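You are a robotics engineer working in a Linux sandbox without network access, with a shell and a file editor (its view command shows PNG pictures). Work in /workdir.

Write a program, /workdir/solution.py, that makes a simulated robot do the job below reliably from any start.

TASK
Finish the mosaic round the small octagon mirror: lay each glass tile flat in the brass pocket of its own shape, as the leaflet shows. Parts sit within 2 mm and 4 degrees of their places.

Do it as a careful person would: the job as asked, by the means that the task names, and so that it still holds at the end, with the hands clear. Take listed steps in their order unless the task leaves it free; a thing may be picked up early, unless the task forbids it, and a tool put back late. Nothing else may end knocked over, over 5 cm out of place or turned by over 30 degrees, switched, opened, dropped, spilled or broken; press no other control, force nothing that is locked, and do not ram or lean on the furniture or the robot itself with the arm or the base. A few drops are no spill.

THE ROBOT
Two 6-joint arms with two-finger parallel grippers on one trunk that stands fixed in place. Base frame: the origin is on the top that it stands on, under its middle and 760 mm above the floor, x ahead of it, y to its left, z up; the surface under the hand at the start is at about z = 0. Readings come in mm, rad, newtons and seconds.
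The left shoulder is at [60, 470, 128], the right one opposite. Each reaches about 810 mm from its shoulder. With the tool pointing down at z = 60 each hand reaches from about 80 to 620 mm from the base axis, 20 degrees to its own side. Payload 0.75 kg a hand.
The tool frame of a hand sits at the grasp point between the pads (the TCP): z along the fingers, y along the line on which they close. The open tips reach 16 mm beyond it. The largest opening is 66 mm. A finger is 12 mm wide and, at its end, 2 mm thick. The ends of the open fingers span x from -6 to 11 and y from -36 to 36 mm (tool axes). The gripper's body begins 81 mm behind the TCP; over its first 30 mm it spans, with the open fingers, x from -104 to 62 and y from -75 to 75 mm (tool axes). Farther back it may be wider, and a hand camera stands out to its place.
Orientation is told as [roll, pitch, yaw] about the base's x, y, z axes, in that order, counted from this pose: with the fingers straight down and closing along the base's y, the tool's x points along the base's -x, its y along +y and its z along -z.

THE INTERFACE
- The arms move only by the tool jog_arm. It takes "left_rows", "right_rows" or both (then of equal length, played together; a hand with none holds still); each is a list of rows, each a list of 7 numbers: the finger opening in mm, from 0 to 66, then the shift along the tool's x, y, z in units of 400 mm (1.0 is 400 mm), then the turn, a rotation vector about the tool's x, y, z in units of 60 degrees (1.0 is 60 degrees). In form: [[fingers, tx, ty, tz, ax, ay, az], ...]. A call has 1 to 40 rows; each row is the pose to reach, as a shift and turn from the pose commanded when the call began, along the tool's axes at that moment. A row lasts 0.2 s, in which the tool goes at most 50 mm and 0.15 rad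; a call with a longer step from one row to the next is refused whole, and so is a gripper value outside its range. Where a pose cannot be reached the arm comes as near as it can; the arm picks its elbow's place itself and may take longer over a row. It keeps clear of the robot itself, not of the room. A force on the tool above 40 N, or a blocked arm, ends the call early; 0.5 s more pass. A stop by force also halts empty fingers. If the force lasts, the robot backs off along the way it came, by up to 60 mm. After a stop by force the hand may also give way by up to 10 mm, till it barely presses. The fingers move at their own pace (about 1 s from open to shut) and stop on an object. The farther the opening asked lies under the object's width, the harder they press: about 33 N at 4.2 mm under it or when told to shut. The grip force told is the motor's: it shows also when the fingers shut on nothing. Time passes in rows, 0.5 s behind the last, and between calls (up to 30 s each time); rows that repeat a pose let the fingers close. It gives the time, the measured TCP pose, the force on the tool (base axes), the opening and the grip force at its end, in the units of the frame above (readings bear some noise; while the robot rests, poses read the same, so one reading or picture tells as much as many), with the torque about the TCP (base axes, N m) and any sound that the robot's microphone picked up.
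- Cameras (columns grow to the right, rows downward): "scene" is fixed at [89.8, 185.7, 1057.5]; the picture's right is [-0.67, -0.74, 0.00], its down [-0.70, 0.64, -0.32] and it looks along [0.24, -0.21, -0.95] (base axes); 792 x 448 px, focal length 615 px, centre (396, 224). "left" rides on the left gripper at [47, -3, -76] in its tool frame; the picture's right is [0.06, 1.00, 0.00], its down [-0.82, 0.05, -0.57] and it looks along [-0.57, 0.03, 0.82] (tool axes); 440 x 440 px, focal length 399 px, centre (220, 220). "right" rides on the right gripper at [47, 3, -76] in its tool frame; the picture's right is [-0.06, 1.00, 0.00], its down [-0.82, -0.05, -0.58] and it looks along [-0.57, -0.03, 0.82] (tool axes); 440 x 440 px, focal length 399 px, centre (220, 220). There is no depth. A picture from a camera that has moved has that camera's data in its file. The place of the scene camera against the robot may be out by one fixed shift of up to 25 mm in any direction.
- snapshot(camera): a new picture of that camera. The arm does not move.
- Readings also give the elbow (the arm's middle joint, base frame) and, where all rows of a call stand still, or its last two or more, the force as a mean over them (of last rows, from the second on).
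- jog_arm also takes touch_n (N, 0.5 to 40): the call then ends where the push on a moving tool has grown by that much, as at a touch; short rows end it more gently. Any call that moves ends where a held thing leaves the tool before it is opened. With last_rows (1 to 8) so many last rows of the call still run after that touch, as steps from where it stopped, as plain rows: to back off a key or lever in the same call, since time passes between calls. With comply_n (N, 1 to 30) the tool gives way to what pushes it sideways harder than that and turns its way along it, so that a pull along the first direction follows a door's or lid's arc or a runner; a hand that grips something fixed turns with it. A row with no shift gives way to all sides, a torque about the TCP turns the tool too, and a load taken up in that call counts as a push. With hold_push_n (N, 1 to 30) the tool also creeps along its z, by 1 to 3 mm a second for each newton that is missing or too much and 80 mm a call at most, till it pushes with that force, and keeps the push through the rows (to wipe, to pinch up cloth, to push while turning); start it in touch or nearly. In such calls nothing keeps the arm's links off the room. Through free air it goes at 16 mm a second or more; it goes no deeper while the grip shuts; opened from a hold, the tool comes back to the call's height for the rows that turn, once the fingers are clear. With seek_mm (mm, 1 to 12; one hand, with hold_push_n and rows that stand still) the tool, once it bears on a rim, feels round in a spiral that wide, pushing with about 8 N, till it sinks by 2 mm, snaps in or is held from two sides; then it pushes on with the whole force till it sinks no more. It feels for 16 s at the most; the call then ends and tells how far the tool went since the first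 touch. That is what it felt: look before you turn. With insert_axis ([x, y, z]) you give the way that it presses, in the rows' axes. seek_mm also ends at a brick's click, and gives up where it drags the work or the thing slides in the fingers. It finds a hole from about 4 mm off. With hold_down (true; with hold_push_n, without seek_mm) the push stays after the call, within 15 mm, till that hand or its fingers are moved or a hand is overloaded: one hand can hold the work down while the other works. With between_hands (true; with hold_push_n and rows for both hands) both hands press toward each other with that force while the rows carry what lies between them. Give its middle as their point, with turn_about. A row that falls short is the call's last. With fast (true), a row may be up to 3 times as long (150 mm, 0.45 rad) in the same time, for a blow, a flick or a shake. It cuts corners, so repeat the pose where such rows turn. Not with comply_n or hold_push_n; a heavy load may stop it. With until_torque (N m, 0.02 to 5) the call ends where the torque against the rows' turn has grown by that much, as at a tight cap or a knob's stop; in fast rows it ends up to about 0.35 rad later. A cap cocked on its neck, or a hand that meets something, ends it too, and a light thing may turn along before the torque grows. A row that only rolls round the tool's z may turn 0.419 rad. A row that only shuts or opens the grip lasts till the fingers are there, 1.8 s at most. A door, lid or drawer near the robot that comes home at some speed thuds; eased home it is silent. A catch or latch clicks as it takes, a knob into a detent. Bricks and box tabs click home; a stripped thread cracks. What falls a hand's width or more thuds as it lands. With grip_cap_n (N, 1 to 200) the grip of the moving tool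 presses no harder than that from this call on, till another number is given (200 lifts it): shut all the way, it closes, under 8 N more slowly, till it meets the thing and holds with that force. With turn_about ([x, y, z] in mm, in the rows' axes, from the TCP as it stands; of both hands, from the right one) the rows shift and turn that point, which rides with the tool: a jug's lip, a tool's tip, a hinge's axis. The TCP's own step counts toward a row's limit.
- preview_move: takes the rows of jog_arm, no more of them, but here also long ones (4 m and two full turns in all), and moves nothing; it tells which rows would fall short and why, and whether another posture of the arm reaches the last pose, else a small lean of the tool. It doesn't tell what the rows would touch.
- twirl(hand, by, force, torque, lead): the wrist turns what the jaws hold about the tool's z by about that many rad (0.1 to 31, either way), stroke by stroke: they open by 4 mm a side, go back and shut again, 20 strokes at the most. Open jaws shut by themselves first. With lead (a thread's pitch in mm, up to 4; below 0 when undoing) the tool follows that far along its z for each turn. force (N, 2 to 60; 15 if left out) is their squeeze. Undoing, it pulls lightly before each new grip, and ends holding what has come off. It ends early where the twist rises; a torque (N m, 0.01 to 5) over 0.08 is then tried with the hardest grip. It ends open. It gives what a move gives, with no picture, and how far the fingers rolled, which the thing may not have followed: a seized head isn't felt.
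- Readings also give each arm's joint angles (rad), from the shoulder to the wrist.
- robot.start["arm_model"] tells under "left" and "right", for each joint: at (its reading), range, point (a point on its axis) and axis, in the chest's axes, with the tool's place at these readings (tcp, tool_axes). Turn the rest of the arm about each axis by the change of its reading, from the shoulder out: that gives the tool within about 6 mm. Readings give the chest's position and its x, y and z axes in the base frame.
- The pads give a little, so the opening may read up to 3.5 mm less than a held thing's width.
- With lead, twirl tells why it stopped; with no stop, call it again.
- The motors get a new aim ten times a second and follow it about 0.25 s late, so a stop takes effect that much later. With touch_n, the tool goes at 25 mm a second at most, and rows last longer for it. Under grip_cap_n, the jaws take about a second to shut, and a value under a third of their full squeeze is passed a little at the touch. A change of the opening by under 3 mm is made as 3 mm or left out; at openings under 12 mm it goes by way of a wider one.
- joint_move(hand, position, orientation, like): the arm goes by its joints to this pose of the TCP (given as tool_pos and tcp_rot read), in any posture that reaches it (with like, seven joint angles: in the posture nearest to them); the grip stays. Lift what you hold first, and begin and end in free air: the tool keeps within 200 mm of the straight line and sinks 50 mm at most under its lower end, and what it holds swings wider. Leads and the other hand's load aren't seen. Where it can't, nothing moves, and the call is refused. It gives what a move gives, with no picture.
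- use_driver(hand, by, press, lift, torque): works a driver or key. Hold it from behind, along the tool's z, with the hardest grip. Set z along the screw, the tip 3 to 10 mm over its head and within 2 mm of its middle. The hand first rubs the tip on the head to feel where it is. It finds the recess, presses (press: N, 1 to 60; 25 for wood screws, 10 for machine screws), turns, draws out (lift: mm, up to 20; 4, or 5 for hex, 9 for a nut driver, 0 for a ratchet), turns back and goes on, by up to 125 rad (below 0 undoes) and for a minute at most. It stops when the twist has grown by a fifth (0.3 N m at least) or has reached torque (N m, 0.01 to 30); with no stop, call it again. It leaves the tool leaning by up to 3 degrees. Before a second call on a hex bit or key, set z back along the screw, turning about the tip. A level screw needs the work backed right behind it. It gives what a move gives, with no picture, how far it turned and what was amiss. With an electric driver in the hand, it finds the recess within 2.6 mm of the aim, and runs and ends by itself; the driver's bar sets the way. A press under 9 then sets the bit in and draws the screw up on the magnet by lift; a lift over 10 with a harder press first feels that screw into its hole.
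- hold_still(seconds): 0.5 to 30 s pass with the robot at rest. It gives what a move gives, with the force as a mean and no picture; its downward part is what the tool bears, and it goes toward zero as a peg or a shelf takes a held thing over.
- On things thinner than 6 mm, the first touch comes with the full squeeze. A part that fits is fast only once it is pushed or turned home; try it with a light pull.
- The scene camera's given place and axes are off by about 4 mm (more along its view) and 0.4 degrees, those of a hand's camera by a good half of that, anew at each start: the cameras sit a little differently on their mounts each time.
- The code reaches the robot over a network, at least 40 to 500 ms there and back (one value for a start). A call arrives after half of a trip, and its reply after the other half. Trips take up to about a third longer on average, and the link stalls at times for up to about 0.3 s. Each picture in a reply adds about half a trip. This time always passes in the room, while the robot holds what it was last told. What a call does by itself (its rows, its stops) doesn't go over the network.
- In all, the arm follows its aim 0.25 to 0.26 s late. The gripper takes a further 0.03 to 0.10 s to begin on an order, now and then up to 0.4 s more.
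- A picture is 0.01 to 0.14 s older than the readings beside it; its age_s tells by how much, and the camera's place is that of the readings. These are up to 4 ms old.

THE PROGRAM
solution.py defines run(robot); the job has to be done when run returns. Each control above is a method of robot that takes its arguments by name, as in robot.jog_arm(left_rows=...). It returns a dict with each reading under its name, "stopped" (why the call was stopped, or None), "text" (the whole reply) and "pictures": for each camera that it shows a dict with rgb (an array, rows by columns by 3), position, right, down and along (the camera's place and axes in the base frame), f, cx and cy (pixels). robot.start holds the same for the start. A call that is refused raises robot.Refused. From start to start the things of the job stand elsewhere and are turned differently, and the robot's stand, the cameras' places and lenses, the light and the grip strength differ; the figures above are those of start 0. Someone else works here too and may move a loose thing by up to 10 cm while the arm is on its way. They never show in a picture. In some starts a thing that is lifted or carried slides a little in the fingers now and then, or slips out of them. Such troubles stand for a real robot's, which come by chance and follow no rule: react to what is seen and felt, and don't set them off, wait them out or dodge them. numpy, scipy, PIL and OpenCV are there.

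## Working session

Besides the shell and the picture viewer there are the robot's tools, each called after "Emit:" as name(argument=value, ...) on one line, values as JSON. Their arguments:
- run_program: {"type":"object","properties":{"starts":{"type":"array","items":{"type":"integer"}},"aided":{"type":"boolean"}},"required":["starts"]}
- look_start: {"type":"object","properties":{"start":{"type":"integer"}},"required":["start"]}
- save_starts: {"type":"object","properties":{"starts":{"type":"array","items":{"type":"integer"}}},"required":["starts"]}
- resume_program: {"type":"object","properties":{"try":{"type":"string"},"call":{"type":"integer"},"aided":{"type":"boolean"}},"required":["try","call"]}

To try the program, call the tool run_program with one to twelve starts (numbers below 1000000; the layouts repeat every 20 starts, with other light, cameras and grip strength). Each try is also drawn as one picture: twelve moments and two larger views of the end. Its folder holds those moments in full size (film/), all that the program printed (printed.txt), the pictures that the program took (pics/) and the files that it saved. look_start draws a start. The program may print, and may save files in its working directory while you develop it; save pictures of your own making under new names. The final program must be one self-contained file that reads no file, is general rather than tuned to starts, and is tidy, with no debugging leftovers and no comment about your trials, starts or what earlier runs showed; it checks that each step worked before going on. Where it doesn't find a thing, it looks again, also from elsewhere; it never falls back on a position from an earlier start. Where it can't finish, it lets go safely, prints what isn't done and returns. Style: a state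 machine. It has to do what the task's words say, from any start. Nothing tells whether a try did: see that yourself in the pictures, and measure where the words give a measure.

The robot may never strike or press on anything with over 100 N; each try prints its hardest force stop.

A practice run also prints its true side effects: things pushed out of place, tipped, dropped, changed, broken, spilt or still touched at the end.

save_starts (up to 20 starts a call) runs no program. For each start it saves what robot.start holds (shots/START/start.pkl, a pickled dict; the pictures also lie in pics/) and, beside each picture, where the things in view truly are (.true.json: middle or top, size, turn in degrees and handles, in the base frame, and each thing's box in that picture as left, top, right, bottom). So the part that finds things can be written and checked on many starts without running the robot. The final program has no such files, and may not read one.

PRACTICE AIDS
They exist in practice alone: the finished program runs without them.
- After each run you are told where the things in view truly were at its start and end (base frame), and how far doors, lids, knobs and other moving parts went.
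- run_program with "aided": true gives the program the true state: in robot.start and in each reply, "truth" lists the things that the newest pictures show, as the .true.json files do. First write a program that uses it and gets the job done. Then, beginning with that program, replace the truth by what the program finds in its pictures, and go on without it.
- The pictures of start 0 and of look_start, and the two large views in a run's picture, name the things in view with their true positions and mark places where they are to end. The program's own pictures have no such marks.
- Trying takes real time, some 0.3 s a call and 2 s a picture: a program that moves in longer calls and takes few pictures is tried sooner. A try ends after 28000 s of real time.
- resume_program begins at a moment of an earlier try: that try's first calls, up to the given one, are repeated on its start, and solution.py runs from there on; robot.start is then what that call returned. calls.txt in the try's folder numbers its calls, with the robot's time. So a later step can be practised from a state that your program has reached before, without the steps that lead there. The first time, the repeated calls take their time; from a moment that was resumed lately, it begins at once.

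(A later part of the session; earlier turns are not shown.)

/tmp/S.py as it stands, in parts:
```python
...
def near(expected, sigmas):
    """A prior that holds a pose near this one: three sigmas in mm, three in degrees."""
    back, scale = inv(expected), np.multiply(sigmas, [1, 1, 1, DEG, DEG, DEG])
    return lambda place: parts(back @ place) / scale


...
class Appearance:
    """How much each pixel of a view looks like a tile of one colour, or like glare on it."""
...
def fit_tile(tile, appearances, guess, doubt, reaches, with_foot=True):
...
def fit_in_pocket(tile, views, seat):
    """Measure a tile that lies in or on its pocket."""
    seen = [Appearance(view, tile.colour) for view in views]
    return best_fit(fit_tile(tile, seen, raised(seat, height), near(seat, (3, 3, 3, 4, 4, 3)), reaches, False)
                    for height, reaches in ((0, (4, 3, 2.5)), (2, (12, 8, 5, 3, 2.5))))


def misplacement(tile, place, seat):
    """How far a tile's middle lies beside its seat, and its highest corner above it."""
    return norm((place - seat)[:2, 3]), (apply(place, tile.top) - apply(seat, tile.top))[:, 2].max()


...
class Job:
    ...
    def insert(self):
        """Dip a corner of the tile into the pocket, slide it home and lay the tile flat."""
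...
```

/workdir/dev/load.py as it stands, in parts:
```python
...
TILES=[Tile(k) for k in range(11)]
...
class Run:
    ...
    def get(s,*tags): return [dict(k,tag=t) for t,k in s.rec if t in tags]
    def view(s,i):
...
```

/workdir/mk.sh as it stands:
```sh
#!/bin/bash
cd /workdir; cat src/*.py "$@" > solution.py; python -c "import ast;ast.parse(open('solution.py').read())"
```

```bash
cd /workdir && cat > dev/seat2.py <<'EOF'
import sys; sys.path.insert(0,'dev')
from load import *
out=[]
for d in sorted(sum([glob.glob('runs/'+p+'*') for p in sys.argv[1:]],[])):
    r=Run(d.split('/')[1])
    for e in r.get('pocket'):
        t=TILES[e['k']]; seat=e['seat']; views=[r.view(i) for i in e['views']]
        seen=[Appearance(v,t.colour) for v in views]
        flat=fit_tile(t,seen,seat,near(seat,(0.5,0.5,0.03,0.03,0.03,1)),(5,3,2.5),False)
        free=fit_in_pocket(t,views,seat)
        out.append((r.name,e['k'],e['views'],flat.share,free.share,*misplacement(t,flat.pose,seat),*misplacement(t,free.pose,seat),e['truth'] and (e['truth'][0][2],e['truth'][2])))
ok=[o for o in out if o[-1] and o[-1][0]==30 and o[-1][1]==0]
print(len(out),len(ok),np.percentile([o[3] for o in ok],[0,5,50,100]),np.percentile([o[4]-o[3] for o in ok],[0,5,50,95,100]))
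for o in out:
    if o not in ok or o[8]>1.4 or o[3]<0.68: print(o[0],o[1],o[2],np.array(o[3:9]),o[9])
EOF
python dev/seat2.py 006 007; ./mk.sh dev/rec.py
```

```text
920 893 [0.09 0.21 0.46 0.99] [-0.1  -0.01  0.03  0.22  0.51]
006_start40 7 [209, 210, 211] [ 0.33  0.94  0.37 -0.    2.94  6.08] (33.0, 7)
006_start46 0 [119, 120, 121] [0.4  0.86 0.09 0.   0.87 8.5 ] (34.0, 9)
006_start46 4 [151, 152, 153] [ 0.9   0.8   1.11 -0.01  0.74  2.56] (30.0, 0)
006_start46 7 [177, 178, 179] [0.45 0.95 0.89 0.03 0.8  3.29] (31.0, 4)
006_start46 10 [219, 220, 221, 222] [0.35 0.57 1.52 0.01 3.58 1.52] (30.0, 0)
006_start46 9 [219, 220, 221, 222] [0.27 0.34 0.41 0.   3.57 1.62] (30.0, 0)
006_start46 8 [219, 220, 221, 222] [0.42 0.43 0.5  0.01 2.84 3.86] (30.0, 0)
006_start46 2 [219, 220, 221, 222] [ 0.16  0.33  0.29 -0.    1.53  1.44] (30.0, 0)
006_start46 0 [219, 220, 221, 222] [ 0.11  0.13  0.27 -0.    2.   -2.84] (30.0, 0)
006_start46 5 [219, 220, 221, 222] [0.24 0.33 0.15 0.01 0.95 5.94] (30.0, 0)
006_start46 4 [219, 220, 221, 222] [ 0.27  0.29  0.4  -0.01  0.52  1.59] (30.0, 0)
006_start46 3 [219, 220, 221, 222] [0.39 0.57 0.67 0.01 4.54 2.06] (30.0, 0)
006_start46 7 [219, 220, 221, 222] [0.31 0.33 0.71 0.   1.05 2.59] (30.0, 0)
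006_start46 9 [277, 278, 279] [0.47 0.93 0.7  0.01 1.82 5.62] (32.0, 6)
006_start46 9 [288, 289, 290] [0.39 0.85 0.42 0.01 4.01 0.26] (30.0, 0)
006_start46 9 [304, 305, 306] [ 0.43  0.55  0.15 -0.    1.55  6.01] (30.0, 0)
006_start46 9 [315, 316, 317] [0.4  0.9  1.1  0.01 3.11 4.98] (32.0, 6)
006_start46 9 [326, 327, 328] [0.31 0.95 0.79 0.01 1.98 4.43] (34.0, 0)
006_start46 9 [337, 338, 339] [0.38 0.9  0.61 0.01 1.91 4.66] (32.0, 6)
006_start46 0 [414, 415, 416] [0.31 0.84 0.53 0.   2.   5.17] (34.0, 0)
006_start46 0 [425, 426, 427] [ 0.35  0.92  0.69 -0.    3.03  5.81] (33.0, 7)
006_start46 0 [436, 437, 438] [0.22 0.87 0.76 0.   1.48 5.14] (34.0, 0)
006_start46 0 [447, 448, 449] [0.41 0.83 0.35 0.   2.3  6.08] (33.0, 7)
006_start46 0 [458, 459, 460] [0.4  0.82 0.76 0.   1.91 6.02] (33.0, 7)
006_start46 0 [469, 470, 471] [ 0.37  0.87  0.77 -0.    3.1   5.84] (33.0, 7)
006_start46 0 [480, 481, 482] [0.35 0.93 0.67 0.   2.31 5.  ] (34.0, 1)
006_start46 5 [502, 503, 504] [0.04 0.35 0.17 0.   2.06 7.59] (43.0, 0)
006_start46 5 [513, 514, 515] [0.06 0.28 0.36 0.   2.46 5.99] (43.0, 0)
006_start46 5 [524, 525, 526] [0.18 0.37 0.29 0.   2.51 1.1 ] (39.0, 55)
006_start46 4 [539, 540, 541] [0.31 0.93 0.79 0.01 1.48 4.82] (34.0, 1)
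006_start46 4 [550, 551, 552] [0.45 0.94 0.85 0.01 1.24 4.8 ] (32.0, 8)
006_start46 7 [623, 624, 625] [0.39 0.92 1.21 0.01 0.69 6.08] (32.0, 5)
006_start46 7 [634, 635, 636] [0.26 0.9  0.36 0.   0.99 7.08] (33.0, 7)
006_start46 7 [645, 646, 647] [0.33 0.85 0.23 0.01 4.61 6.93] (33.0, 6)
006_start46 7 [656, 657, 658] [ 0.31  0.92  0.79 -0.    2.86  5.99] (32.0, 5)
007_start41 5 [118, 119, 120] [0.68 0.79 0.47 0.01 0.33 3.1 ] (30.0, 0)
007_start41 5 [128, 129, 130] [0.74 0.75 0.46 0.   0.33 2.53] (30.0, 0)
007_start41 5 [138, 139, 140] [0.63 0.75 0.51 0.   0.42 1.28] (30.0, 0)
007_start41 4 [155, 156, 157] [ 0.13  0.27  0.31 -0.    1.87 -0.75] (34.0, 0)
007_start41 8 [201, 202, 203, 204] [ 0.14  0.27  0.7  -0.    6.15  5.5 ] (34.0, 180)
007_start41 9 [264, 265, 266, 267] [0.66 0.75 0.98 0.01 0.9  1.16] (30.0, 0)
007_start41 1 [264, 265, 266, 267] [0.98 0.98 0.47 0.03 1.02 1.54] (30.0, 0)
007_start41 4 [264, 265, 266, 267] [0.77 0.79 0.16 0.01 0.54 1.84] (30.0, 0)
007_start45 4 [162, 163, 164, 165] [0.83 0.96 0.06 0.02 0.61 1.98] (30.0, 0)
007_start46 4 [128, 129, 130] [ 0.9   0.85  0.65 -0.02  0.22  1.9 ] (30.0, 0)
007_start46 9 [168, 169, 170, 171] [0.84 0.96 0.48 0.01 1.17 2.42] (30.0, 0)
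007_start46 10 [177, 178, 179] [0.53 0.75 0.7  0.   3.33 5.27] (30.0, 0)
007_start46 8 [177, 178, 179] [ 0.3   0.49  0.24 -0.    4.08 -4.74] (30.0, 0)
007_start46 2 [177, 178, 179] [0.16 0.17 0.81 0.   0.53 2.17] (30.0, 0)
007_start46 1 [177, 178, 179] [0.12 0.23 0.88 0.   4.22 3.55] (30.0, 0)
007_start46 0 [177, 178, 179] [0.46 0.45 0.76 0.   2.11 2.96] (30.0, 0)
007_start46 5 [177, 178, 179] [0.43 0.45 1.05 0.   1.94 1.29] (30.0, 0)
007_start46 4 [177, 178, 179] [0.19 0.41 0.98 0.   2.09 5.57] (30.0, 0)
007_start46 3 [177, 178, 179] [0.47 0.53 0.55 0.   0.72 9.67] (30.0, 0)
007_start46 7 [177, 178, 179] [ 0.28  0.42  0.8   0.    4.83 -4.01] (30.0, 0)
007_start46 6 [177, 178, 179] [ 0.44  0.49  0.67 -0.    1.42  0.41] (30.0, 0)
007_start46 10 [177, 178, 179] [0.44 0.47 0.72 0.   1.36 2.46] (30.0, 0)
007_start46 8 [177, 178, 179] [0.51 0.5  0.23 0.   0.67 0.94] (30.0, 0)
007_start46 2 [177, 178, 179] [0.48 0.5  0.39 0.   0.49 1.14] (30.0, 0)
007_start46 1 [177, 178, 179] [0.2  0.21 0.37 0.   0.51 1.99] (30.0, 0)
007_start46 0 [177, 178, 179] [0.17 0.23 0.77 0.   1.78 3.14] (30.0, 0)
007_start46 5 [177, 178, 179] [ 0.25  0.31  0.9   0.    4.62 -6.47] (30.0, 0)
007_start46 4 [177, 178, 179] [0.4  0.46 0.17 0.   0.02 2.9 ] (30.0, 0)
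007_start46 3 [177, 178, 179] [0.33 0.41 0.78 0.   2.9  3.17] (30.0, 0)
007_start46 7 [177, 178, 179] [ 0.41  0.58  0.24 -0.    4.13 -4.22] (30.0, 0)
007_start46 6 [177, 178, 179] [ 0.3   0.45  0.48  0.    4.65 -3.84] (30.0, 0)
007_start46 10 [177, 178, 179] [0.27 0.3  1.29 0.01 1.08 3.4 ] (30.0, 0)
007_start46 8 [177, 178, 179] [0.6  0.57 0.65 0.   2.04 2.95] (30.0, 0)
007_start46 2 [177, 178, 179] [0.45 0.48 0.88 0.   0.78 1.45] (30.0, 0)
007_start46 1 [177, 178, 179] [ 0.31  0.31  0.6  -0.    0.95 -0.23] (30.0, 0)
007_start46 0 [177, 178, 179] [0.56 0.56 0.89 0.   0.44 3.89] (30.0, 0)
007_start46 5 [177, 178, 179] [ 0.4   0.76  0.33  0.    6.4  -4.32] (30.0, 0)
007_start46 4 [177, 178, 179] [0.63 0.66 1.11 0.   1.77 2.22] (30.0, 0)
007_start46 3 [177, 178, 179] [ 0.49  0.51  0.36 -0.    1.45  0.98] (30.0, 0)
007_start46 7 [177, 178, 179] [0.52 0.51 0.32 0.   0.71 0.5 ] (30.0, 0)
007_start46 6 [177, 178, 179] [0.52 0.6  0.52 0.   1.4  2.18] (30.0, 0)
007_start46 10 [177, 178, 179] [ 0.42  0.61  0.75  0.    2.53 15.54] (30.0, 0)
007_start46 8 [177, 178, 179] [0.29 0.47 0.63 0.01 2.43 4.23] (30.0, 0)
007_start46 2 [177, 178, 179] [ 0.23  0.34  0.38 -0.    5.86 -0.55] (30.0, 0)
007_start46 1 [177, 178, 179] [0.45 0.43 0.7  0.   0.62 1.64] (30.0, 0)
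007_start46 0 [177, 178, 179] [0.42 0.45 2.12 0.   2.43 3.93] (30.0, 0)
007_start46 5 [177, 178, 179] [0.61 0.69 1.93 0.   2.11 0.36] (30.0, 0)
007_start46 4 [177, 178, 179] [ 0.42  0.53  0.98 -0.    2.47 -0.12] (30.0, 0)
007_start46 3 [177, 178, 179] [ 0.38  0.69  0.85  0.    9.23 -4.42] (30.0, 0)
007_start46 7 [177, 178, 179] [0.67 0.68 0.71 0.   2.01 3.92] (30.0, 0)
007_start46 6 [177, 178, 179] [0.52 0.69 1.22 0.   2.6  4.16] (30.0, 0)
007_start46 10 [177, 178, 179] [0.78 0.8  0.73 0.   0.77 3.74] (30.0, 0)
007_start46 8 [177, 178, 179] [0.32 0.45 0.53 0.   3.81 7.32] (30.0, 0)
007_start46 2 [177, 178, 179] [ 0.35  0.54  0.69  0.    6.07 -4.02] (30.0, 0)
007_start46 1 [177, 178, 179] [ 0.25  0.41  0.56  0.    4.55 -2.81] (30.0, 0)
007_start46 0 [177, 178, 179] [ 0.46  0.44  0.5  -0.    1.23  0.15] (30.0, 0)
007_start46 5 [177, 178, 179] [ 0.58  0.7   1.3  -0.    5.18  0.58] (30.0, 0)
007_start46 4 [177, 178, 179] [ 0.65  0.65  1.38 -0.    1.53  0.17] (30.0, 0)
007_start46 3 [177, 178, 179] [0.67 0.69 0.35 0.   0.5  0.76] (30.0, 0)
007_start46 7 [177, 178, 179] [0.29 0.3  0.86 0.   0.93 1.78] (30.0, 0)
007_start46 6 [177, 178, 179] [0.42 0.49 0.75 0.   1.39 2.58] (30.0, 0)
007_start46 10 [177, 178, 179] [ 0.36  0.35  0.3  -0.    0.36  1.2 ] (30.0, 0)
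007_start46 8 [177, 178, 179] [ 0.34  0.33  0.64 -0.    0.63  0.56] (30.0, 0)
007_start46 2 [177, 178, 179] [0.38 0.48 0.33 0.   2.67 2.39] (30.0, 0)
007_start46 1 [177, 178, 179] [ 0.35  0.61  0.28 -0.    4.31 -4.43] (30.0, 0)
007_start46 0 [177, 178, 179] [ 0.32  0.34  0.75  0.    4.8  -5.22] (30.0, 0)
007_start46 5 [177, 178, 179] [0.39 0.59 0.88 0.   3.45 4.32] (30.0, 0)
007_start46 4 [177, 178, 179] [0.54 0.45 0.7  0.   1.12 1.08] (30.0, 0)
007_start46 3 [177, 178, 179] [0.61 0.62 0.48 0.   1.07 1.58] (30.0, 0)
007_start46 7 [177, 178, 179] [0.28 0.33 0.94 0.   1.29 2.62] (30.0, 0)
007_start46 6 [177, 178, 179] [0.18 0.26 0.97 0.   1.64 2.89] (30.0, 0)
007_start46 10 [177, 178, 179] [ 0.35  0.35  0.23 -0.    0.32  1.07] (30.0, 0)
007_start46 8 [177, 178, 179] [ 0.34  0.32  0.69 -0.    0.75  0.42] (30.0, 0)
007_start46 2 [177, 178, 179] [0.37 0.48 0.15 0.   2.92 2.39] (30.0, 0)
007_start46 1 [177, 178, 179] [ 0.36  0.6   0.3  -0.    4.13 -4.63] (30.0, 0)
007_start46 0 [177, 178, 179] [0.32 0.3  0.74 0.   1.29 1.97] (30.0, 0)
007_start46 5 [177, 178, 179] [0.4  0.59 0.89 0.   3.33 4.24] (30.0, 0)
007_start46 4 [177, 178, 179] [0.54 0.46 0.72 0.   1.15 1.13] (30.0, 0)
007_start46 3 [177, 178, 179] [0.62 0.62 0.61 0.   1.25 1.64] (30.0, 0)
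007_start46 7 [177, 178, 179] [0.26 0.33 1.05 0.   1.58 2.67] (30.0, 0)
007_start46 6 [177, 178, 179] [0.19 0.26 0.96 0.   1.83 2.88] (30.0, 0)
007_start46 10 [177, 178, 179] [ 0.4   0.69  1.8   0.01  8.23 -4.57] (30.0, 0)
007_start46 8 [177, 178, 179] [ 0.42  0.45  0.75 -0.    4.2   0.67] (30.0, 0)
007_start46 2 [177, 178, 179] [0.4  0.42 1.   0.   1.95 0.91] (30.0, 0)
007_start46 1 [177, 178, 179] [0.55 0.55 0.48 0.   1.54 1.8 ] (30.0, 0)
007_start46 0 [177, 178, 179] [ 0.48  0.48  0.71 -0.    2.7  -1.88] (30.0, 0)
007_start46 5 [177, 178, 179] [0.17 0.29 1.45 0.   2.33 4.34] (30.0, 0)
007_start46 4 [177, 178, 179] [0.29 0.66 1.11 0.   2.74 5.64] (30.0, 0)
007_start46 3 [177, 178, 179] [0.47 0.55 0.86 0.   1.6  1.77] (30.0, 0)
007_start46 7 [177, 178, 179] [0.29 0.29 1.13 0.   1.43 1.18] (30.0, 0)
007_start46 6 [177, 178, 179] [ 0.38  0.56  0.81 -0.    2.03 10.46] (30.0, 0)
007_start46 10 [177, 178, 179] [0.83 0.89 0.31 0.01 1.28 2.89] (30.0, 0)
007_start46 8 [177, 178, 179] [0.84 0.84 0.89 0.01 1.03 1.54] (30.0, 0)
007_start46 1 [177, 178, 179] [0.97 0.96 0.81 0.   1.17 1.42] (30.0, 0)
007_start46 4 [177, 178, 179] [0.9  0.95 0.7  0.01 0.88 2.29] (30.0, 0)
007_start46 3 [177, 178, 179] [0.8  0.9  0.97 0.   1.77 2.19] (30.0, 0)
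007_start46 10 [177, 178, 179] [0.44 0.47 0.71 0.   1.36 2.46] (30.0, 0)
007_start46 8 [177, 178, 179] [0.51 0.47 0.34 0.   0.79 0.96] (30.0, 0)
007_start46 2 [177, 178, 179] [0.48 0.52 0.4  0.   0.92 5.87] (30.0, 0)
007_start46 1 [177, 178, 179] [0.21 0.21 0.42 0.   0.68 2.  ] (30.0, 0)
007_start46 0 [177, 178, 179] [0.16 0.23 0.82 0.   1.82 3.16] (30.0, 0)
007_start46 5 [177, 178, 179] [ 0.25  0.26  0.7  -0.    3.83 -2.06] (30.0, 0)
007_start46 4 [177, 178, 179] [0.39 0.42 0.24 0.   0.09 3.22] (30.0, 0)
007_start46 3 [177, 178, 179] [ 0.33  0.42  1.01 -0.    1.    7.36] (30.0, 0)
007_start46 7 [177, 178, 179] [ 0.41  0.58  0.27 -0.    4.1  -4.23] (30.0, 0)
007_start46 6 [177, 178, 179] [ 0.29  0.45  0.54  0.    4.63 -3.79] (30.0, 0)
007_start46 10 [177, 178, 179] [0.44 0.47 0.74 0.   1.39 2.46] (30.0, 0)
007_start46 8 [177, 178, 179] [0.51 0.47 0.28 0.   0.73 0.98] (30.0, 0)
007_start46 2 [177, 178, 179] [0.48 0.51 0.39 0.   0.83 5.96] (30.0, 0)
007_start46 1 [177, 178, 179] [0.21 0.21 0.42 0.   0.65 1.99] (30.0, 0)
007_start46 0 [177, 178, 179] [0.18 0.23 0.81 0.   1.54 2.91] (30.0, 0)
007_start46 5 [177, 178, 179] [ 0.24  0.31  0.73 -0.    4.63 -4.66] (30.0, 0)
007_start46 4 [177, 178, 179] [0.4  0.42 0.27 0.   0.12 3.21] (30.0, 0)
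007_start46 3 [177, 178, 179] [ 0.34  0.42  0.96 -0.    1.16  7.56] (30.0, 0)
007_start46 7 [177, 178, 179] [ 0.41  0.58  0.26 -0.    4.13 -4.23] (30.0, 0)
007_start46 6 [177, 178, 179] [ 0.29  0.45  0.53  0.    4.67 -3.84] (30.0, 0)
007_start46 10 [177, 178, 179] [ 0.43  0.61  0.73  0.    2.4  15.55] (30.0, 0)
007_start46 8 [177, 178, 179] [0.3  0.48 0.65 0.01 2.39 4.23] (30.0, 0)
007_start46 2 [177, 178, 179] [ 0.23  0.3   0.33  0.    5.79 -0.94] (30.0, 0)
007_start46 1 [177, 178, 179] [0.45 0.44 0.61 0.   0.54 1.42] (30.0, 0)
007_start46 0 [177, 178, 179] [0.43 0.45 1.99 0.   2.28 3.95] (30.0, 0)
007_start46 5 [177, 178, 179] [0.58 0.68 1.97 0.   2.26 0.42] (30.0, 0)
007_start46 4 [177, 178, 179] [ 0.42  0.53  1.02 -0.    2.64 -0.2 ] (30.0, 0)
007_start46 3 [177, 178, 179] [ 0.4   0.69  0.71  0.    9.4  -4.4 ] (30.0, 0)
007_start46 7 [177, 178, 179] [0.67 0.68 0.67 0.   1.92 3.92] (30.0, 0)
007_start46 6 [177, 178, 179] [0.55 0.68 1.35 0.   2.51 4.12] (30.0, 0)
007_start46 10 [177, 178, 179] [ 0.44  0.68  0.67 -0.    4.27  0.85] (30.0, 0)
007_start46 8 [177, 178, 179] [0.34 0.37 0.53 0.01 2.48 2.78] (30.0, 0)
007_start46 2 [177, 178, 179] [ 0.28  0.5   0.16 -0.    8.58 -4.54] (30.0, 0)
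007_start46 1 [177, 178, 179] [ 0.21  0.41  0.4  -0.    6.13 -6.14] (30.0, 0)
007_start46 0 [177, 178, 179] [0.37 0.37 0.69 0.   0.64 1.59] (30.0, 0)
007_start46 5 [177, 178, 179] [ 0.44  0.7   0.22  0.   10.09  0.49] (30.0, 0)
007_start46 4 [177, 178, 179] [ 0.33  0.64  1.18 -0.    6.91  0.11] (30.0, 0)
007_start46 3 [177, 178, 179] [ 0.49  0.68  1.05  0.    5.62 -0.25] (30.0, 0)
007_start46 7 [177, 178, 179] [ 0.32  0.41  0.44 -0.    1.52  2.91] (30.0, 0)
007_start46 6 [177, 178, 179] [0.42 0.46 0.97 0.   3.63 3.93] (30.0, 0)
007_start46 10 [177, 178, 179] [0.78 0.8  0.77 0.   0.81 3.8 ] (30.0, 0)
007_start46 8 [177, 178, 179] [0.32 0.45 0.56 0.   3.9  7.24] (30.0, 0)
007_start46 2 [177, 178, 179] [ 0.35  0.54  0.71  0.    6.15 -4.04] (30.0, 0)
007_start46 1 [177, 178, 179] [ 0.25  0.44  0.56  0.    4.71 -5.52] (30.0, 0)
007_start46 0 [177, 178, 179] [ 0.44  0.44  0.59 -0.    0.74 -0.11] (30.0, 0)
007_start46 5 [177, 178, 179] [ 0.58  0.7   1.34 -0.    5.23  0.58] (30.0, 0)
007_start46 4 [177, 178, 179] [ 0.65  0.64  1.44 -0.    1.59  0.16] (30.0, 0)
007_start46 3 [177, 178, 179] [0.65 0.69 0.41 0.   0.58 0.76] (30.0, 0)
007_start46 7 [177, 178, 179] [0.32 0.3  0.88 0.   0.96 1.78] (30.0, 0)
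007_start46 6 [177, 178, 179] [0.43 0.49 0.74 0.   1.39 2.59] (30.0, 0)
007_start46 10 [177, 178, 179] [ 0.35  0.35  0.29 -0.    2.21  0.84] (30.0, 0)
007_start46 8 [177, 178, 179] [ 0.33  0.33  0.65 -0.    0.68  0.42] (30.0, 0)
007_start46 2 [177, 178, 179] [0.37 0.48 0.16 0.   2.79 2.39] (30.0, 0)
007_start46 1 [177, 178, 179] [ 0.36  0.61  0.31 -0.    4.29 -4.48] (30.0, 0)
007_start46 0 [177, 178, 179] [0.32 0.3  0.72 0.   1.28 1.95] (30.0, 0)
007_start46 5 [177, 178, 179] [0.39 0.59 0.91 0.   3.42 4.21] (30.0, 0)
007_start46 4 [177, 178, 179] [0.54 0.45 0.72 0.   1.08 0.96] (30.0, 0)
007_start46 3 [177, 178, 179] [0.61 0.62 0.53 0.   1.14 1.59] (30.0, 0)
007_start46 7 [177, 178, 179] [0.26 0.33 0.98 0.   1.51 2.75] (30.0, 0)
007_start46 6 [177, 178, 179] [0.18 0.26 0.99 0.   1.76 2.89] (30.0, 0)
007_start46 10 [177, 178, 179] [ 0.4   0.69  1.74  0.01  8.17 -4.56] (30.0, 0)
007_start46 8 [177, 178, 179] [ 0.42  0.47  0.74 -0.    4.02  1.12] (30.0, 0)
007_start46 2 [177, 178, 179] [0.39 0.43 0.88 0.   2.06 0.96] (30.0, 0)
007_start46 1 [177, 178, 179] [0.55 0.56 0.37 0.   1.41 1.83] (30.0, 0)
007_start46 0 [177, 178, 179] [ 0.48  0.49  0.67 -0.    2.4  -1.41] (30.0, 0)
007_start46 5 [177, 178, 179] [0.17 0.29 1.59 0.   2.51 4.39] (30.0, 0)
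007_start46 4 [177, 178, 179] [0.27 0.67 1.18 0.   2.83 5.9 ] (30.0, 0)
007_start46 3 [177, 178, 179] [0.47 0.54 0.81 0.   1.52 1.81] (30.0, 0)
007_start46 7 [177, 178, 179] [0.3  0.3  1.05 0.   1.27 1.75] (30.0, 0)
007_start46 6 [177, 178, 179] [ 0.38  0.56  0.71  0.    2.16 10.48] (30.0, 0)
< truncated lines 203-521 >
...53 1.09] (30.0, 0)
007_start46 10 [193, 194, 195] [0.52 0.69 1.86 0.01 3.18 7.72] (30.0, 0)
007_start46 8 [193, 194, 195] [0.32 0.44 0.96 0.   1.49 9.15] (30.0, 0)
007_start46 2 [193, 194, 195] [ 0.49  0.52  1.54 -0.    2.88 -3.38] (30.0, 0)
007_start46 1 [193, 194, 195] [0.47 0.53 1.11 0.   0.19 2.8 ] (30.0, 0)
007_start46 0 [193, 194, 195] [0.29 0.38 1.27 0.   1.74 2.81] (30.0, 0)
007_start46 5 [193, 194, 195] [ 0.34  0.49  0.94  0.    6.73 -2.65] (30.0, 0)
007_start46 4 [193, 194, 195] [ 0.59  0.7   0.15  0.    4.54 -4.2 ] (30.0, 0)
007_start46 3 [193, 194, 195] [0.54 0.56 0.08 0.01 1.62 0.82] (30.0, 0)
007_start46 7 [193, 194, 195] [0.61 0.59 1.02 0.   1.35 5.31] (30.0, 0)
007_start46 6 [193, 194, 195] [0.65 0.67 1.89 0.   2.28 5.48] (30.0, 0)
007_start46 10 [193, 194, 195] [0.53 0.65 1.87 0.01 3.21 7.89] (30.0, 0)
007_start46 8 [193, 194, 195] [0.31 0.43 0.84 0.   1.37 9.13] (30.0, 0)
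007_start46 2 [193, 194, 195] [ 0.49  0.52  1.6  -0.    3.13 -3.95] (30.0, 0)
007_start46 1 [193, 194, 195] [0.47 0.52 1.13 0.   0.57 4.15] (30.0, 0)
007_start46 0 [193, 194, 195] [0.26 0.39 1.2  0.   1.97 2.9 ] (30.0, 0)
007_start46 5 [193, 194, 195] [ 0.35  0.49  1.03  0.    6.83 -2.66] (30.0, 0)
007_start46 4 [193, 194, 195] [0.61 0.59 0.28 0.   0.83 2.28] (30.0, 0)
007_start46 3 [193, 194, 195] [0.52 0.56 0.24 0.01 1.08 1.01] (30.0, 0)
007_start46 7 [193, 194, 195] [0.61 0.52 1.   0.   1.27 5.6 ] (30.0, 0)
007_start46 6 [193, 194, 195] [0.61 0.67 1.95 0.   2.31 5.74] (30.0, 0)
007_start46 10 [193, 194, 195] [0.8  0.81 1.03 0.01 0.4  2.64] (30.0, 0)
007_start46 8 [193, 194, 195] [0.28 0.79 0.51 0.01 4.71 4.68] (30.0, 0)
007_start46 2 [193, 194, 195] [0.41 0.43 0.24 0.   1.03 0.81] (30.0, 0)
007_start46 1 [193, 194, 195] [0.35 0.37 0.35 0.   0.83 0.53] (30.0, 0)
007_start46 0 [193, 194, 195] [0.52 0.51 1.08 0.   2.86 4.66] (30.0, 0)
007_start46 5 [193, 194, 195] [0.62 0.63 1.68 0.   5.36 1.17] (30.0, 0)
007_start46 4 [193, 194, 195] [0.74 0.86 1.81 0.   1.97 4.64] (30.0, 0)
007_start46 3 [193, 194, 195] [ 0.54  0.7   0.25  0.01  4.8  -5.56] (30.0, 0)
007_start46 7 [193, 194, 195] [0.22 0.23 1.1  0.   1.06 2.31] (30.0, 0)
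007_start46 6 [193, 194, 195] [0.39 0.43 1.   0.   1.07 3.42] (30.0, 0)
007_start46 10 [193, 194, 195] [0.45 0.46 0.24 0.01 1.44 1.31] (30.0, 0)
007_start46 8 [193, 194, 195] [0.46 0.47 1.11 0.   2.11 6.09] (30.0, 0)
007_start46 2 [193, 194, 195] [ 0.38  0.47  0.97 -0.    4.11  0.59] (30.0, 0)
007_start46 1 [193, 194, 195] [0.47 0.44 0.83 0.01 1.05 1.78] (30.0, 0)
007_start46 0 [193, 194, 195] [ 0.56  0.73  0.78 -0.    4.65 -4.05] (30.0, 0)
007_start46 5 [193, 194, 195] [ 0.25  0.31  1.68 -0.    3.91  2.36] (30.0, 0)
007_start46 4 [193, 194, 195] [0.19 0.18 0.75 0.   2.21 0.29] (30.0, 0)
007_start46 3 [193, 194, 195] [0.44 0.56 0.99 0.   1.11 7.13] (30.0, 0)
007_start46 7 [193, 194, 195] [0.39 0.41 0.9  0.   0.73 2.21] (30.0, 0)
007_start46 6 [193, 194, 195] [0.38 0.44 0.61 0.   0.87 4.42] (30.0, 0)
007_start46 10 [193, 194, 195] [0.45 0.47 0.29 0.01 3.13 3.9 ] (30.0, 0)
007_start46 8 [193, 194, 195] [0.45 0.48 1.05 0.   2.24 6.13] (30.0, 0)
007_start46 2 [193, 194, 195] [ 0.38  0.47  0.97 -0.    4.25  0.6 ] (30.0, 0)
007_start46 1 [193, 194, 195] [0.47 0.44 0.91 0.01 1.15 1.78] (30.0, 0)
007_start46 0 [193, 194, 195] [ 0.57  0.73  0.92 -0.    4.62 -4.05] (30.0, 0)
007_start46 5 [193, 194, 195] [0.23 0.35 1.56 0.   3.38 2.45] (30.0, 0)
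007_start46 4 [193, 194, 195] [0.17 0.2  0.75 0.   1.97 1.83] (30.0, 0)
007_start46 3 [193, 194, 195] [0.44 0.56 1.01 0.   1.13 7.09] (30.0, 0)
007_start46 7 [193, 194, 195] [0.4  0.42 0.92 0.   0.58 2.12] (30.0, 0)
007_start46 6 [193, 194, 195] [0.38 0.44 0.64 0.   0.87 4.45] (30.0, 0)
007_start46 10 [193, 194, 195] [0.8  0.81 1.85 0.01 1.58 2.29] (30.0, 0)
007_start46 8 [193, 194, 195] [0.86 0.87 0.67 0.01 1.02 1.87] (30.0, 0)
007_start46 0 [193, 194, 195] [0.95 0.9  0.91 0.01 0.99 1.96] (30.0, 0)
007_start46 4 [193, 194, 195] [0.9  0.91 0.91 0.01 0.42 2.66] (30.0, 0)
007_start46 3 [193, 194, 195] [0.76 0.85 1.13 0.01 0.93 2.03] (30.0, 0)
007_start46 10 [193, 194, 195] [0.52 0.69 1.58 0.   2.98 5.68] (30.0, 0)
007_start46 8 [193, 194, 195] [ 0.34  0.41  0.3   0.    4.57 -1.84] (30.0, 0)
007_start46 2 [193, 194, 195] [0.26 0.38 1.04 0.   1.58 2.09] (30.0, 0)
007_start46 1 [193, 194, 195] [ 0.09  0.18  0.65 -0.    3.7   3.68] (30.0, 0)
007_start46 0 [193, 194, 195] [0.4  0.45 0.99 0.   2.26 5.12] (30.0, 0)
007_start46 5 [193, 194, 195] [0.33 0.43 1.14 0.   0.39 3.43] (30.0, 0)
007_start46 4 [193, 194, 195] [0.25 0.37 0.83 0.   2.54 2.94] (30.0, 0)
007_start46 3 [193, 194, 195] [0.47 0.6  0.65 0.   3.94 3.95] (30.0, 0)
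007_start46 7 [193, 194, 195] [0.39 0.41 0.39 0.   2.06 0.97] (30.0, 0)
007_start46 6 [193, 194, 195] [ 0.55  0.56  0.92  0.    1.82 -0.23] (30.0, 0)
007_start46 10 [193, 194, 195] [0.43 0.45 1.07 0.   1.13 4.92] (30.0, 0)
007_start46 8 [193, 194, 195] [0.42 0.41 0.82 0.01 1.15 2.08] (30.0, 0)
007_start46 2 [193, 194, 195] [ 0.53  0.64  0.87 -0.    1.96  2.74] (30.0, 0)
007_start46 1 [193, 194, 195] [0.27 0.28 0.58 0.01 0.51 2.19] (30.0, 0)
007_start46 0 [193, 194, 195] [0.21 0.21 0.99 0.   1.03 3.24] (30.0, 0)
007_start46 5 [193, 194, 195] [ 0.39  0.45  0.13 -0.    1.49 -1.56] (30.0, 0)
007_start46 4 [193, 194, 195] [0.38 0.5  1.02 0.   2.88 2.32] (30.0, 0)
007_start46 3 [193, 194, 195] [0.43 0.43 1.04 0.01 1.63 4.75] (30.0, 0)
007_start46 7 [193, 194, 195] [ 0.38  0.6   0.22  0.    4.57 -4.14] (30.0, 0)
007_start46 6 [193, 194, 195] [0.37 0.39 0.21 0.   0.58 1.09] (30.0, 0)
007_start46 10 [193, 194, 195] [0.33 0.39 1.32 0.   0.78 4.58] (30.0, 0)
007_start46 8 [193, 194, 195] [0.53 0.52 1.09 0.   1.09 1.81] (30.0, 0)
007_start46 2 [193, 194, 195] [0.38 0.33 1.29 0.   1.78 2.8 ] (30.0, 0)
007_start46 1 [193, 194, 195] [0.41 0.41 1.1  0.   1.36 5.59] (30.0, 0)
007_start46 0 [193, 194, 195] [0.32 0.81 0.59 0.   5.51 4.68] (30.0, 0)
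007_start46 5 [193, 194, 195] [0.5  0.68 0.07 0.01 5.69 1.3 ] (30.0, 0)
007_start46 4 [193, 194, 195] [0.42 0.46 0.47 0.   0.88 2.42] (30.0, 0)
007_start46 3 [193, 194, 195] [ 0.63  0.64  0.75 -0.    1.67 -0.3 ] (30.0, 0)
007_start46 7 [193, 194, 195] [0.5  0.46 0.82 0.01 1.07 1.86] (30.0, 0)
007_start46 6 [193, 194, 195] [0.76 0.79 1.65 0.01 1.46 1.62] (30.0, 0)
007_start46 10 [193, 194, 195] [0.49 0.69 1.88 0.01 2.99 7.71] (30.0, 0)
007_start46 8 [193, 194, 195] [0.31 0.43 0.88 0.   1.44 9.11] (30.0, 0)
007_start46 2 [193, 194, 195] [ 0.5   0.5   1.75 -0.    3.06  2.13] (30.0, 0)
007_start46 1 [193, 194, 195] [0.47 0.53 1.19 0.   0.73 4.42] (30.0, 0)
007_start46 0 [193, 194, 195] [0.26 0.38 1.25 0.   1.87 3.05] (30.0, 0)
007_start46 5 [193, 194, 195] [ 0.34  0.49  1.01  0.    6.83 -2.57] (30.0, 0)
007_start46 4 [193, 194, 195] [0.61 0.59 0.34 0.   1.08 2.6 ] (30.0, 0)
007_start46 3 [193, 194, 195] [0.52 0.54 0.22 0.01 0.84 0.99] (30.0, 0)
007_start46 7 [193, 194, 195] [0.61 0.59 1.06 0.   1.46 5.25] (30.0, 0)
007_start46 6 [193, 194, 195] [0.62 0.67 1.97 0.   2.35 5.97] (30.0, 0)
007_start46 10 [193, 194, 195] [0.8  0.81 1.06 0.01 0.43 2.64] (30.0, 0)
007_start46 8 [193, 194, 195] [0.29 0.79 0.56 0.01 4.75 4.68] (30.0, 0)
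007_start46 2 [193, 194, 195] [0.41 0.43 0.25 0.   1.03 0.81] (30.0, 0)
007_start46 1 [193, 194, 195] [ 0.38  0.42  0.31  0.    1.83 -1.08] (30.0, 0)
007_start46 0 [193, 194, 195] [0.52 0.51 1.09 0.   2.68 4.47] (30.0, 0)
007_start46 5 [193, 194, 195] [0.62 0.63 1.72 0.   2.17 1.29] (30.0, 0)
007_start46 4 [193, 194, 195] [0.74 0.87 1.83 0.   1.99 4.65] (30.0, 0)
007_start46 3 [193, 194, 195] [ 0.54  0.7   0.26  0.01  4.79 -5.57] (30.0, 0)
007_start46 7 [193, 194, 195] [0.22 0.22 1.11 0.   2.69 2.64] (30.0, 0)
007_start46 6 [193, 194, 195] [0.38 0.43 1.02 0.   1.1  3.45] (30.0, 0)
007_start46 10 [193, 194, 195] [ 0.48  0.54  0.79 -0.    1.38 -0.32] (30.0, 0)
007_start46 8 [193, 194, 195] [0.35 0.35 0.7  0.   1.36 4.74] (30.0, 0)
007_start46 2 [193, 194, 195] [ 0.3   0.36  0.5   0.    5.31 -5.93] (30.0, 0)
007_start46 1 [193, 194, 195] [ 0.49  0.57  0.09  0.01  4.12 -3.63] (30.0, 0)
007_start46 0 [193, 194, 195] [0.32 0.34 0.21 0.   3.82 1.28] (30.0, 0)
007_start46 5 [193, 194, 195] [ 0.33  0.39  1.38 -0.    2.52  3.33] (30.0, 0)
007_start46 4 [193, 194, 195] [0.54 0.55 0.94 0.   1.21 4.17] (30.0, 0)
007_start46 3 [193, 194, 195] [0.61 0.61 0.98 0.   1.25 1.7 ] (30.0, 0)
007_start46 7 [193, 194, 195] [0.32 0.43 0.71 0.   0.72 3.96] (30.0, 0)
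007_start46 6 [193, 194, 195] [0.2  0.26 1.25 0.   1.08 3.77] (30.0, 0)
007_start46 10 [193, 194, 195] [0.45 0.46 0.19 0.01 3.16 3.9 ] (30.0, 0)
007_start46 8 [193, 194, 195] [0.45 0.47 1.1  0.   2.23 6.15] (30.0, 0)
007_start46 2 [193, 194, 195] [ 0.38  0.47  1.03 -0.    4.26  0.59] (30.0, 0)
007_start46 1 [193, 194, 195] [0.47 0.44 0.93 0.01 1.17 1.81] (30.0, 0)
007_start46 0 [193, 194, 195] [ 0.57  0.73  0.88 -0.    4.62 -4.05] (30.0, 0)
007_start46 5 [193, 194, 195] [0.23 0.36 1.47 0.   3.26 2.31] (30.0, 0)
007_start46 4 [193, 194, 195] [0.16 0.2  0.78 0.   2.07 1.96] (30.0, 0)
007_start46 3 [193, 194, 195] [0.44 0.56 1.09 0.   1.21 7.09] (30.0, 0)
007_start46 7 [193, 194, 195] [0.41 0.41 0.95 0.   0.56 2.05] (30.0, 0)
007_start46 6 [193, 194, 195] [0.38 0.44 0.68 0.   0.87 4.45] (30.0, 0)
007_start46 10 [193, 194, 195] [0.79 0.81 1.85 0.01 1.51 2.32] (30.0, 0)
007_start46 8 [193, 194, 195] [0.86 0.87 0.66 0.01 1.03 1.88] (30.0, 0)
007_start46 0 [193, 194, 195] [0.95 0.9  0.88 0.01 0.96 1.96] (30.0, 0)
007_start46 4 [193, 194, 195] [0.9  0.91 0.86 0.01 0.42 2.66] (30.0, 0)
007_start46 3 [193, 194, 195] [0.76 0.85 1.07 0.01 0.87 2.04] (30.0, 0)
007_start46 10 [193, 194, 195] [0.52 0.69 1.56 0.   2.99 4.84] (30.0, 0)
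007_start46 8 [193, 194, 195] [ 0.34  0.42  0.3   0.    4.6  -1.77] (30.0, 0)
007_start46 2 [193, 194, 195] [0.27 0.38 1.06 0.   1.64 2.09] (30.0, 0)
007_start46 1 [193, 194, 195] [ 0.09  0.19  0.62 -0.    3.76  3.72] (30.0, 0)
007_start46 0 [193, 194, 195] [0.4  0.47 0.95 0.   2.35 4.93] (30.0, 0)
007_start46 5 [193, 194, 195] [0.34 0.44 1.1  0.   1.18 2.06] (30.0, 0)
007_start46 4 [193, 194, 195] [0.23 0.35 0.83 0.   2.61 2.94] (30.0, 0)
007_start46 3 [193, 194, 195] [0.47 0.62 0.6  0.   3.98 3.12] (30.0, 0)
007_start46 7 [193, 194, 195] [0.39 0.41 0.39 0.   1.96 0.89] (30.0, 0)
007_start46 6 [193, 194, 195] [ 0.55  0.56  0.9   0.    1.83 -0.09] (30.0, 0)
007_start46 10 [193, 194, 195] [0.33 0.38 1.41 0.   0.92 4.53] (30.0, 0)
007_start46 8 [193, 194, 195] [0.53 0.52 1.07 0.   1.08 1.77] (30.0, 0)
007_start46 2 [193, 194, 195] [0.38 0.33 1.24 0.   1.57 1.94] (30.0, 0)
007_start46 1 [193, 194, 195] [0.4  0.41 1.08 0.   1.32 5.66] (30.0, 0)
007_start46 0 [193, 194, 195] [0.32 0.81 0.51 0.   5.67 4.65] (30.0, 0)
007_start46 5 [193, 194, 195] [0.49 0.68 0.16 0.01 5.72 1.42] (30.0, 0)
007_start46 4 [193, 194, 195] [0.42 0.46 0.54 0.   0.92 2.46] (30.0, 0)
007_start46 3 [193, 194, 195] [ 0.63  0.64  0.77 -0.    1.57 -0.62] (30.0, 0)
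007_start46 7 [193, 194, 195] [0.5  0.47 0.75 0.01 1.41 8.22] (30.0, 0)
007_start46 6 [193, 194, 195] [0.76 0.79 1.76 0.01 1.54 1.66] (30.0, 0)
007_start46 10 [193, 194, 195] [0.33 0.39 1.41 0.   0.92 4.54] (30.0, 0)
007_start46 8 [193, 194, 195] [0.53 0.52 1.05 0.   1.06 1.9 ] (30.0, 0)
007_start46 2 [193, 194, 195] [0.38 0.32 1.22 0.   1.52 1.98] (30.0, 0)
007_start46 1 [193, 194, 195] [0.4  0.41 1.07 0.   1.32 5.62] (30.0, 0)
007_start46 0 [193, 194, 195] [0.32 0.8  0.51 0.   5.68 4.68] (30.0, 0)
007_start46 5 [193, 194, 195] [0.49 0.68 0.12 0.01 5.7  1.42] (30.0, 0)
007_start46 4 [193, 194, 195] [0.39 0.46 0.44 0.   0.93 2.43] (30.0, 0)
007_start46 3 [193, 194, 195] [ 0.63  0.63  0.76 -0.    1.57 -0.58] (30.0, 0)
007_start46 7 [193, 194, 195] [0.5  0.47 0.75 0.01 0.98 1.77] (30.0, 0)
007_start46 6 [193, 194, 195] [0.76 0.79 1.73 0.01 1.51 1.66] (30.0, 0)
007_start46 10 [193, 194, 195] [0.8  0.81 1.01 0.01 0.32 2.64] (30.0, 0)
007_start46 8 [193, 194, 195] [0.28 0.79 0.49 0.01 4.64 4.65] (30.0, 0)
007_start46 2 [193, 194, 195] [0.41 0.43 0.22 0.   0.53 1.05] (30.0, 0)
007_start46 1 [193, 194, 195] [ 0.37  0.38  0.22  0.    1.76 -1.52] (30.0, 0)
007_start46 0 [193, 194, 195] [0.52 0.52 1.14 0.   2.82 4.42] (30.0, 0)
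007_start46 5 [193, 194, 195] [0.62 0.63 1.59 0.   5.23 1.17] (30.0, 0)
007_start46 4 [193, 194, 195] [0.73 0.86 1.71 0.   1.84 4.62] (30.0, 0)
007_start46 3 [193, 194, 195] [ 0.55  0.7   0.22  0.01  4.84 -5.57] (30.0, 0)
007_start46 7 [193, 194, 195] [0.23 0.22 1.12 0.   2.58 2.69] (30.0, 0)
007_start46 6 [193, 194, 195] [0.39 0.43 1.01 0.   1.07 3.39] (30.0, 0)
007_start46 10 [193, 194, 195] [ 0.49  0.54  0.85 -0.    1.4  -0.32] (30.0, 0)
007_start46 8 [193, 194, 195] [0.34 0.35 0.66 0.   1.47 4.73] (30.0, 0)
007_start46 2 [193, 194, 195] [ 0.31  0.36  0.46  0.    5.41 -5.93] (30.0, 0)
007_start46 1 [193, 194, 195] [ 0.5   0.57  0.09  0.01  4.16 -3.61] (30.0, 0)
007_start46 0 [193, 194, 195] [0.29 0.33 0.16 0.   3.41 1.5 ] (30.0, 0)
007_start46 5 [193, 194, 195] [ 0.37  0.39  1.37 -0.    2.67  3.3 ] (30.0, 0)
007_start46 4 [193, 194, 195] [0.53 0.53 0.92 0.   1.12 2.61] (30.0, 0)
007_start46 3 [193, 194, 195] [0.62 0.62 0.88 0.   1.11 1.65] (30.0, 0)
007_start46 7 [193, 194, 195] [0.33 0.42 0.61 0.   0.82 3.95] (30.0, 0)
007_start46 6 [193, 194, 195] [0.2  0.25 1.23 0.   1.18 3.83] (30.0, 0)
007_start46 10 [193, 194, 195] [ 0.49  0.54  0.78 -0.    1.35 -0.32] (30.0, 0)
007_start46 8 [193, 194, 195] [0.34 0.35 0.65 0.   1.45 4.83] (30.0, 0)
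007_start46 2 [193, 194, 195] [ 0.3   0.36  0.46  0.    5.38 -5.92] (30.0, 0)
007_start46 1 [193, 194, 195] [ 0.49  0.56  0.09  0.01  4.14 -3.62] (30.0, 0)
007_start46 0 [193, 194, 195] [0.32 0.33 0.2  0.   0.85 0.95] (30.0, 0)
007_start46 5 [193, 194, 195] [ 0.38  0.4   1.35 -0.    2.63  3.31] (30.0, 0)
007_start46 4 [193, 194, 195] [0.54 0.54 0.9  0.   1.1  2.57] (30.0, 0)
007_start46 3 [193, 194, 195] [0.62 0.62 0.9  0.   1.15 1.68] (30.0, 0)
007_start46 7 [193, 194, 195] [0.33 0.43 0.64 0.   0.8  3.97] (30.0, 0)
007_start46 6 [193, 194, 195] [0.2  0.25 1.22 0.   1.15 3.86] (30.0, 0)
007_start46 10 [193, 194, 195] [0.45 0.47 0.31 0.01 3.19 3.9 ] (30.0, 0)
007_start46 8 [193, 194, 195] [0.46 0.48 1.05 0.   2.31 6.12] (30.0, 0)
007_start46 2 [193, 194, 195] [ 0.38  0.47  1.   -0.    4.33  0.61] (30.0, 0)
007_start46 1 [193, 194, 195] [0.47 0.44 0.94 0.01 1.19 1.83] (30.0, 0)
007_start46 0 [193, 194, 195] [ 0.57  0.73  0.97 -0.    4.62 -4.04] (30.0, 0)
007_start46 5 [193, 194, 195] [0.23 0.37 1.45 0.   3.21 2.47] (30.0, 0)
007_start46 4 [193, 194, 195] [0.17 0.2  0.78 0.   2.06 1.9 ] (30.0, 0)
007_start46 3 [193, 194, 195] [0.44 0.56 1.07 0.   1.2  7.09] (30.0, 0)
007_start46 7 [193, 194, 195] [0.41 0.4  0.92 0.   0.51 2.04] (30.0, 0)
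007_start46 6 [193, 194, 195] [0.39 0.44 0.67 0.   0.91 4.44] (30.0, 0)
007_start52 5 [124, 125, 126] [ 0.76  0.73  0.92 -0.    0.59  3.11] (30.0, 0)
007_start52 4 [145, 146, 147] [ 0.3   0.87  0.41 -0.    2.97  4.69] (34.0, 1)
007_start52 4 [156, 157, 158] [0.38 0.87 0.25 0.01 0.62 6.47] (33.0, 10)
```

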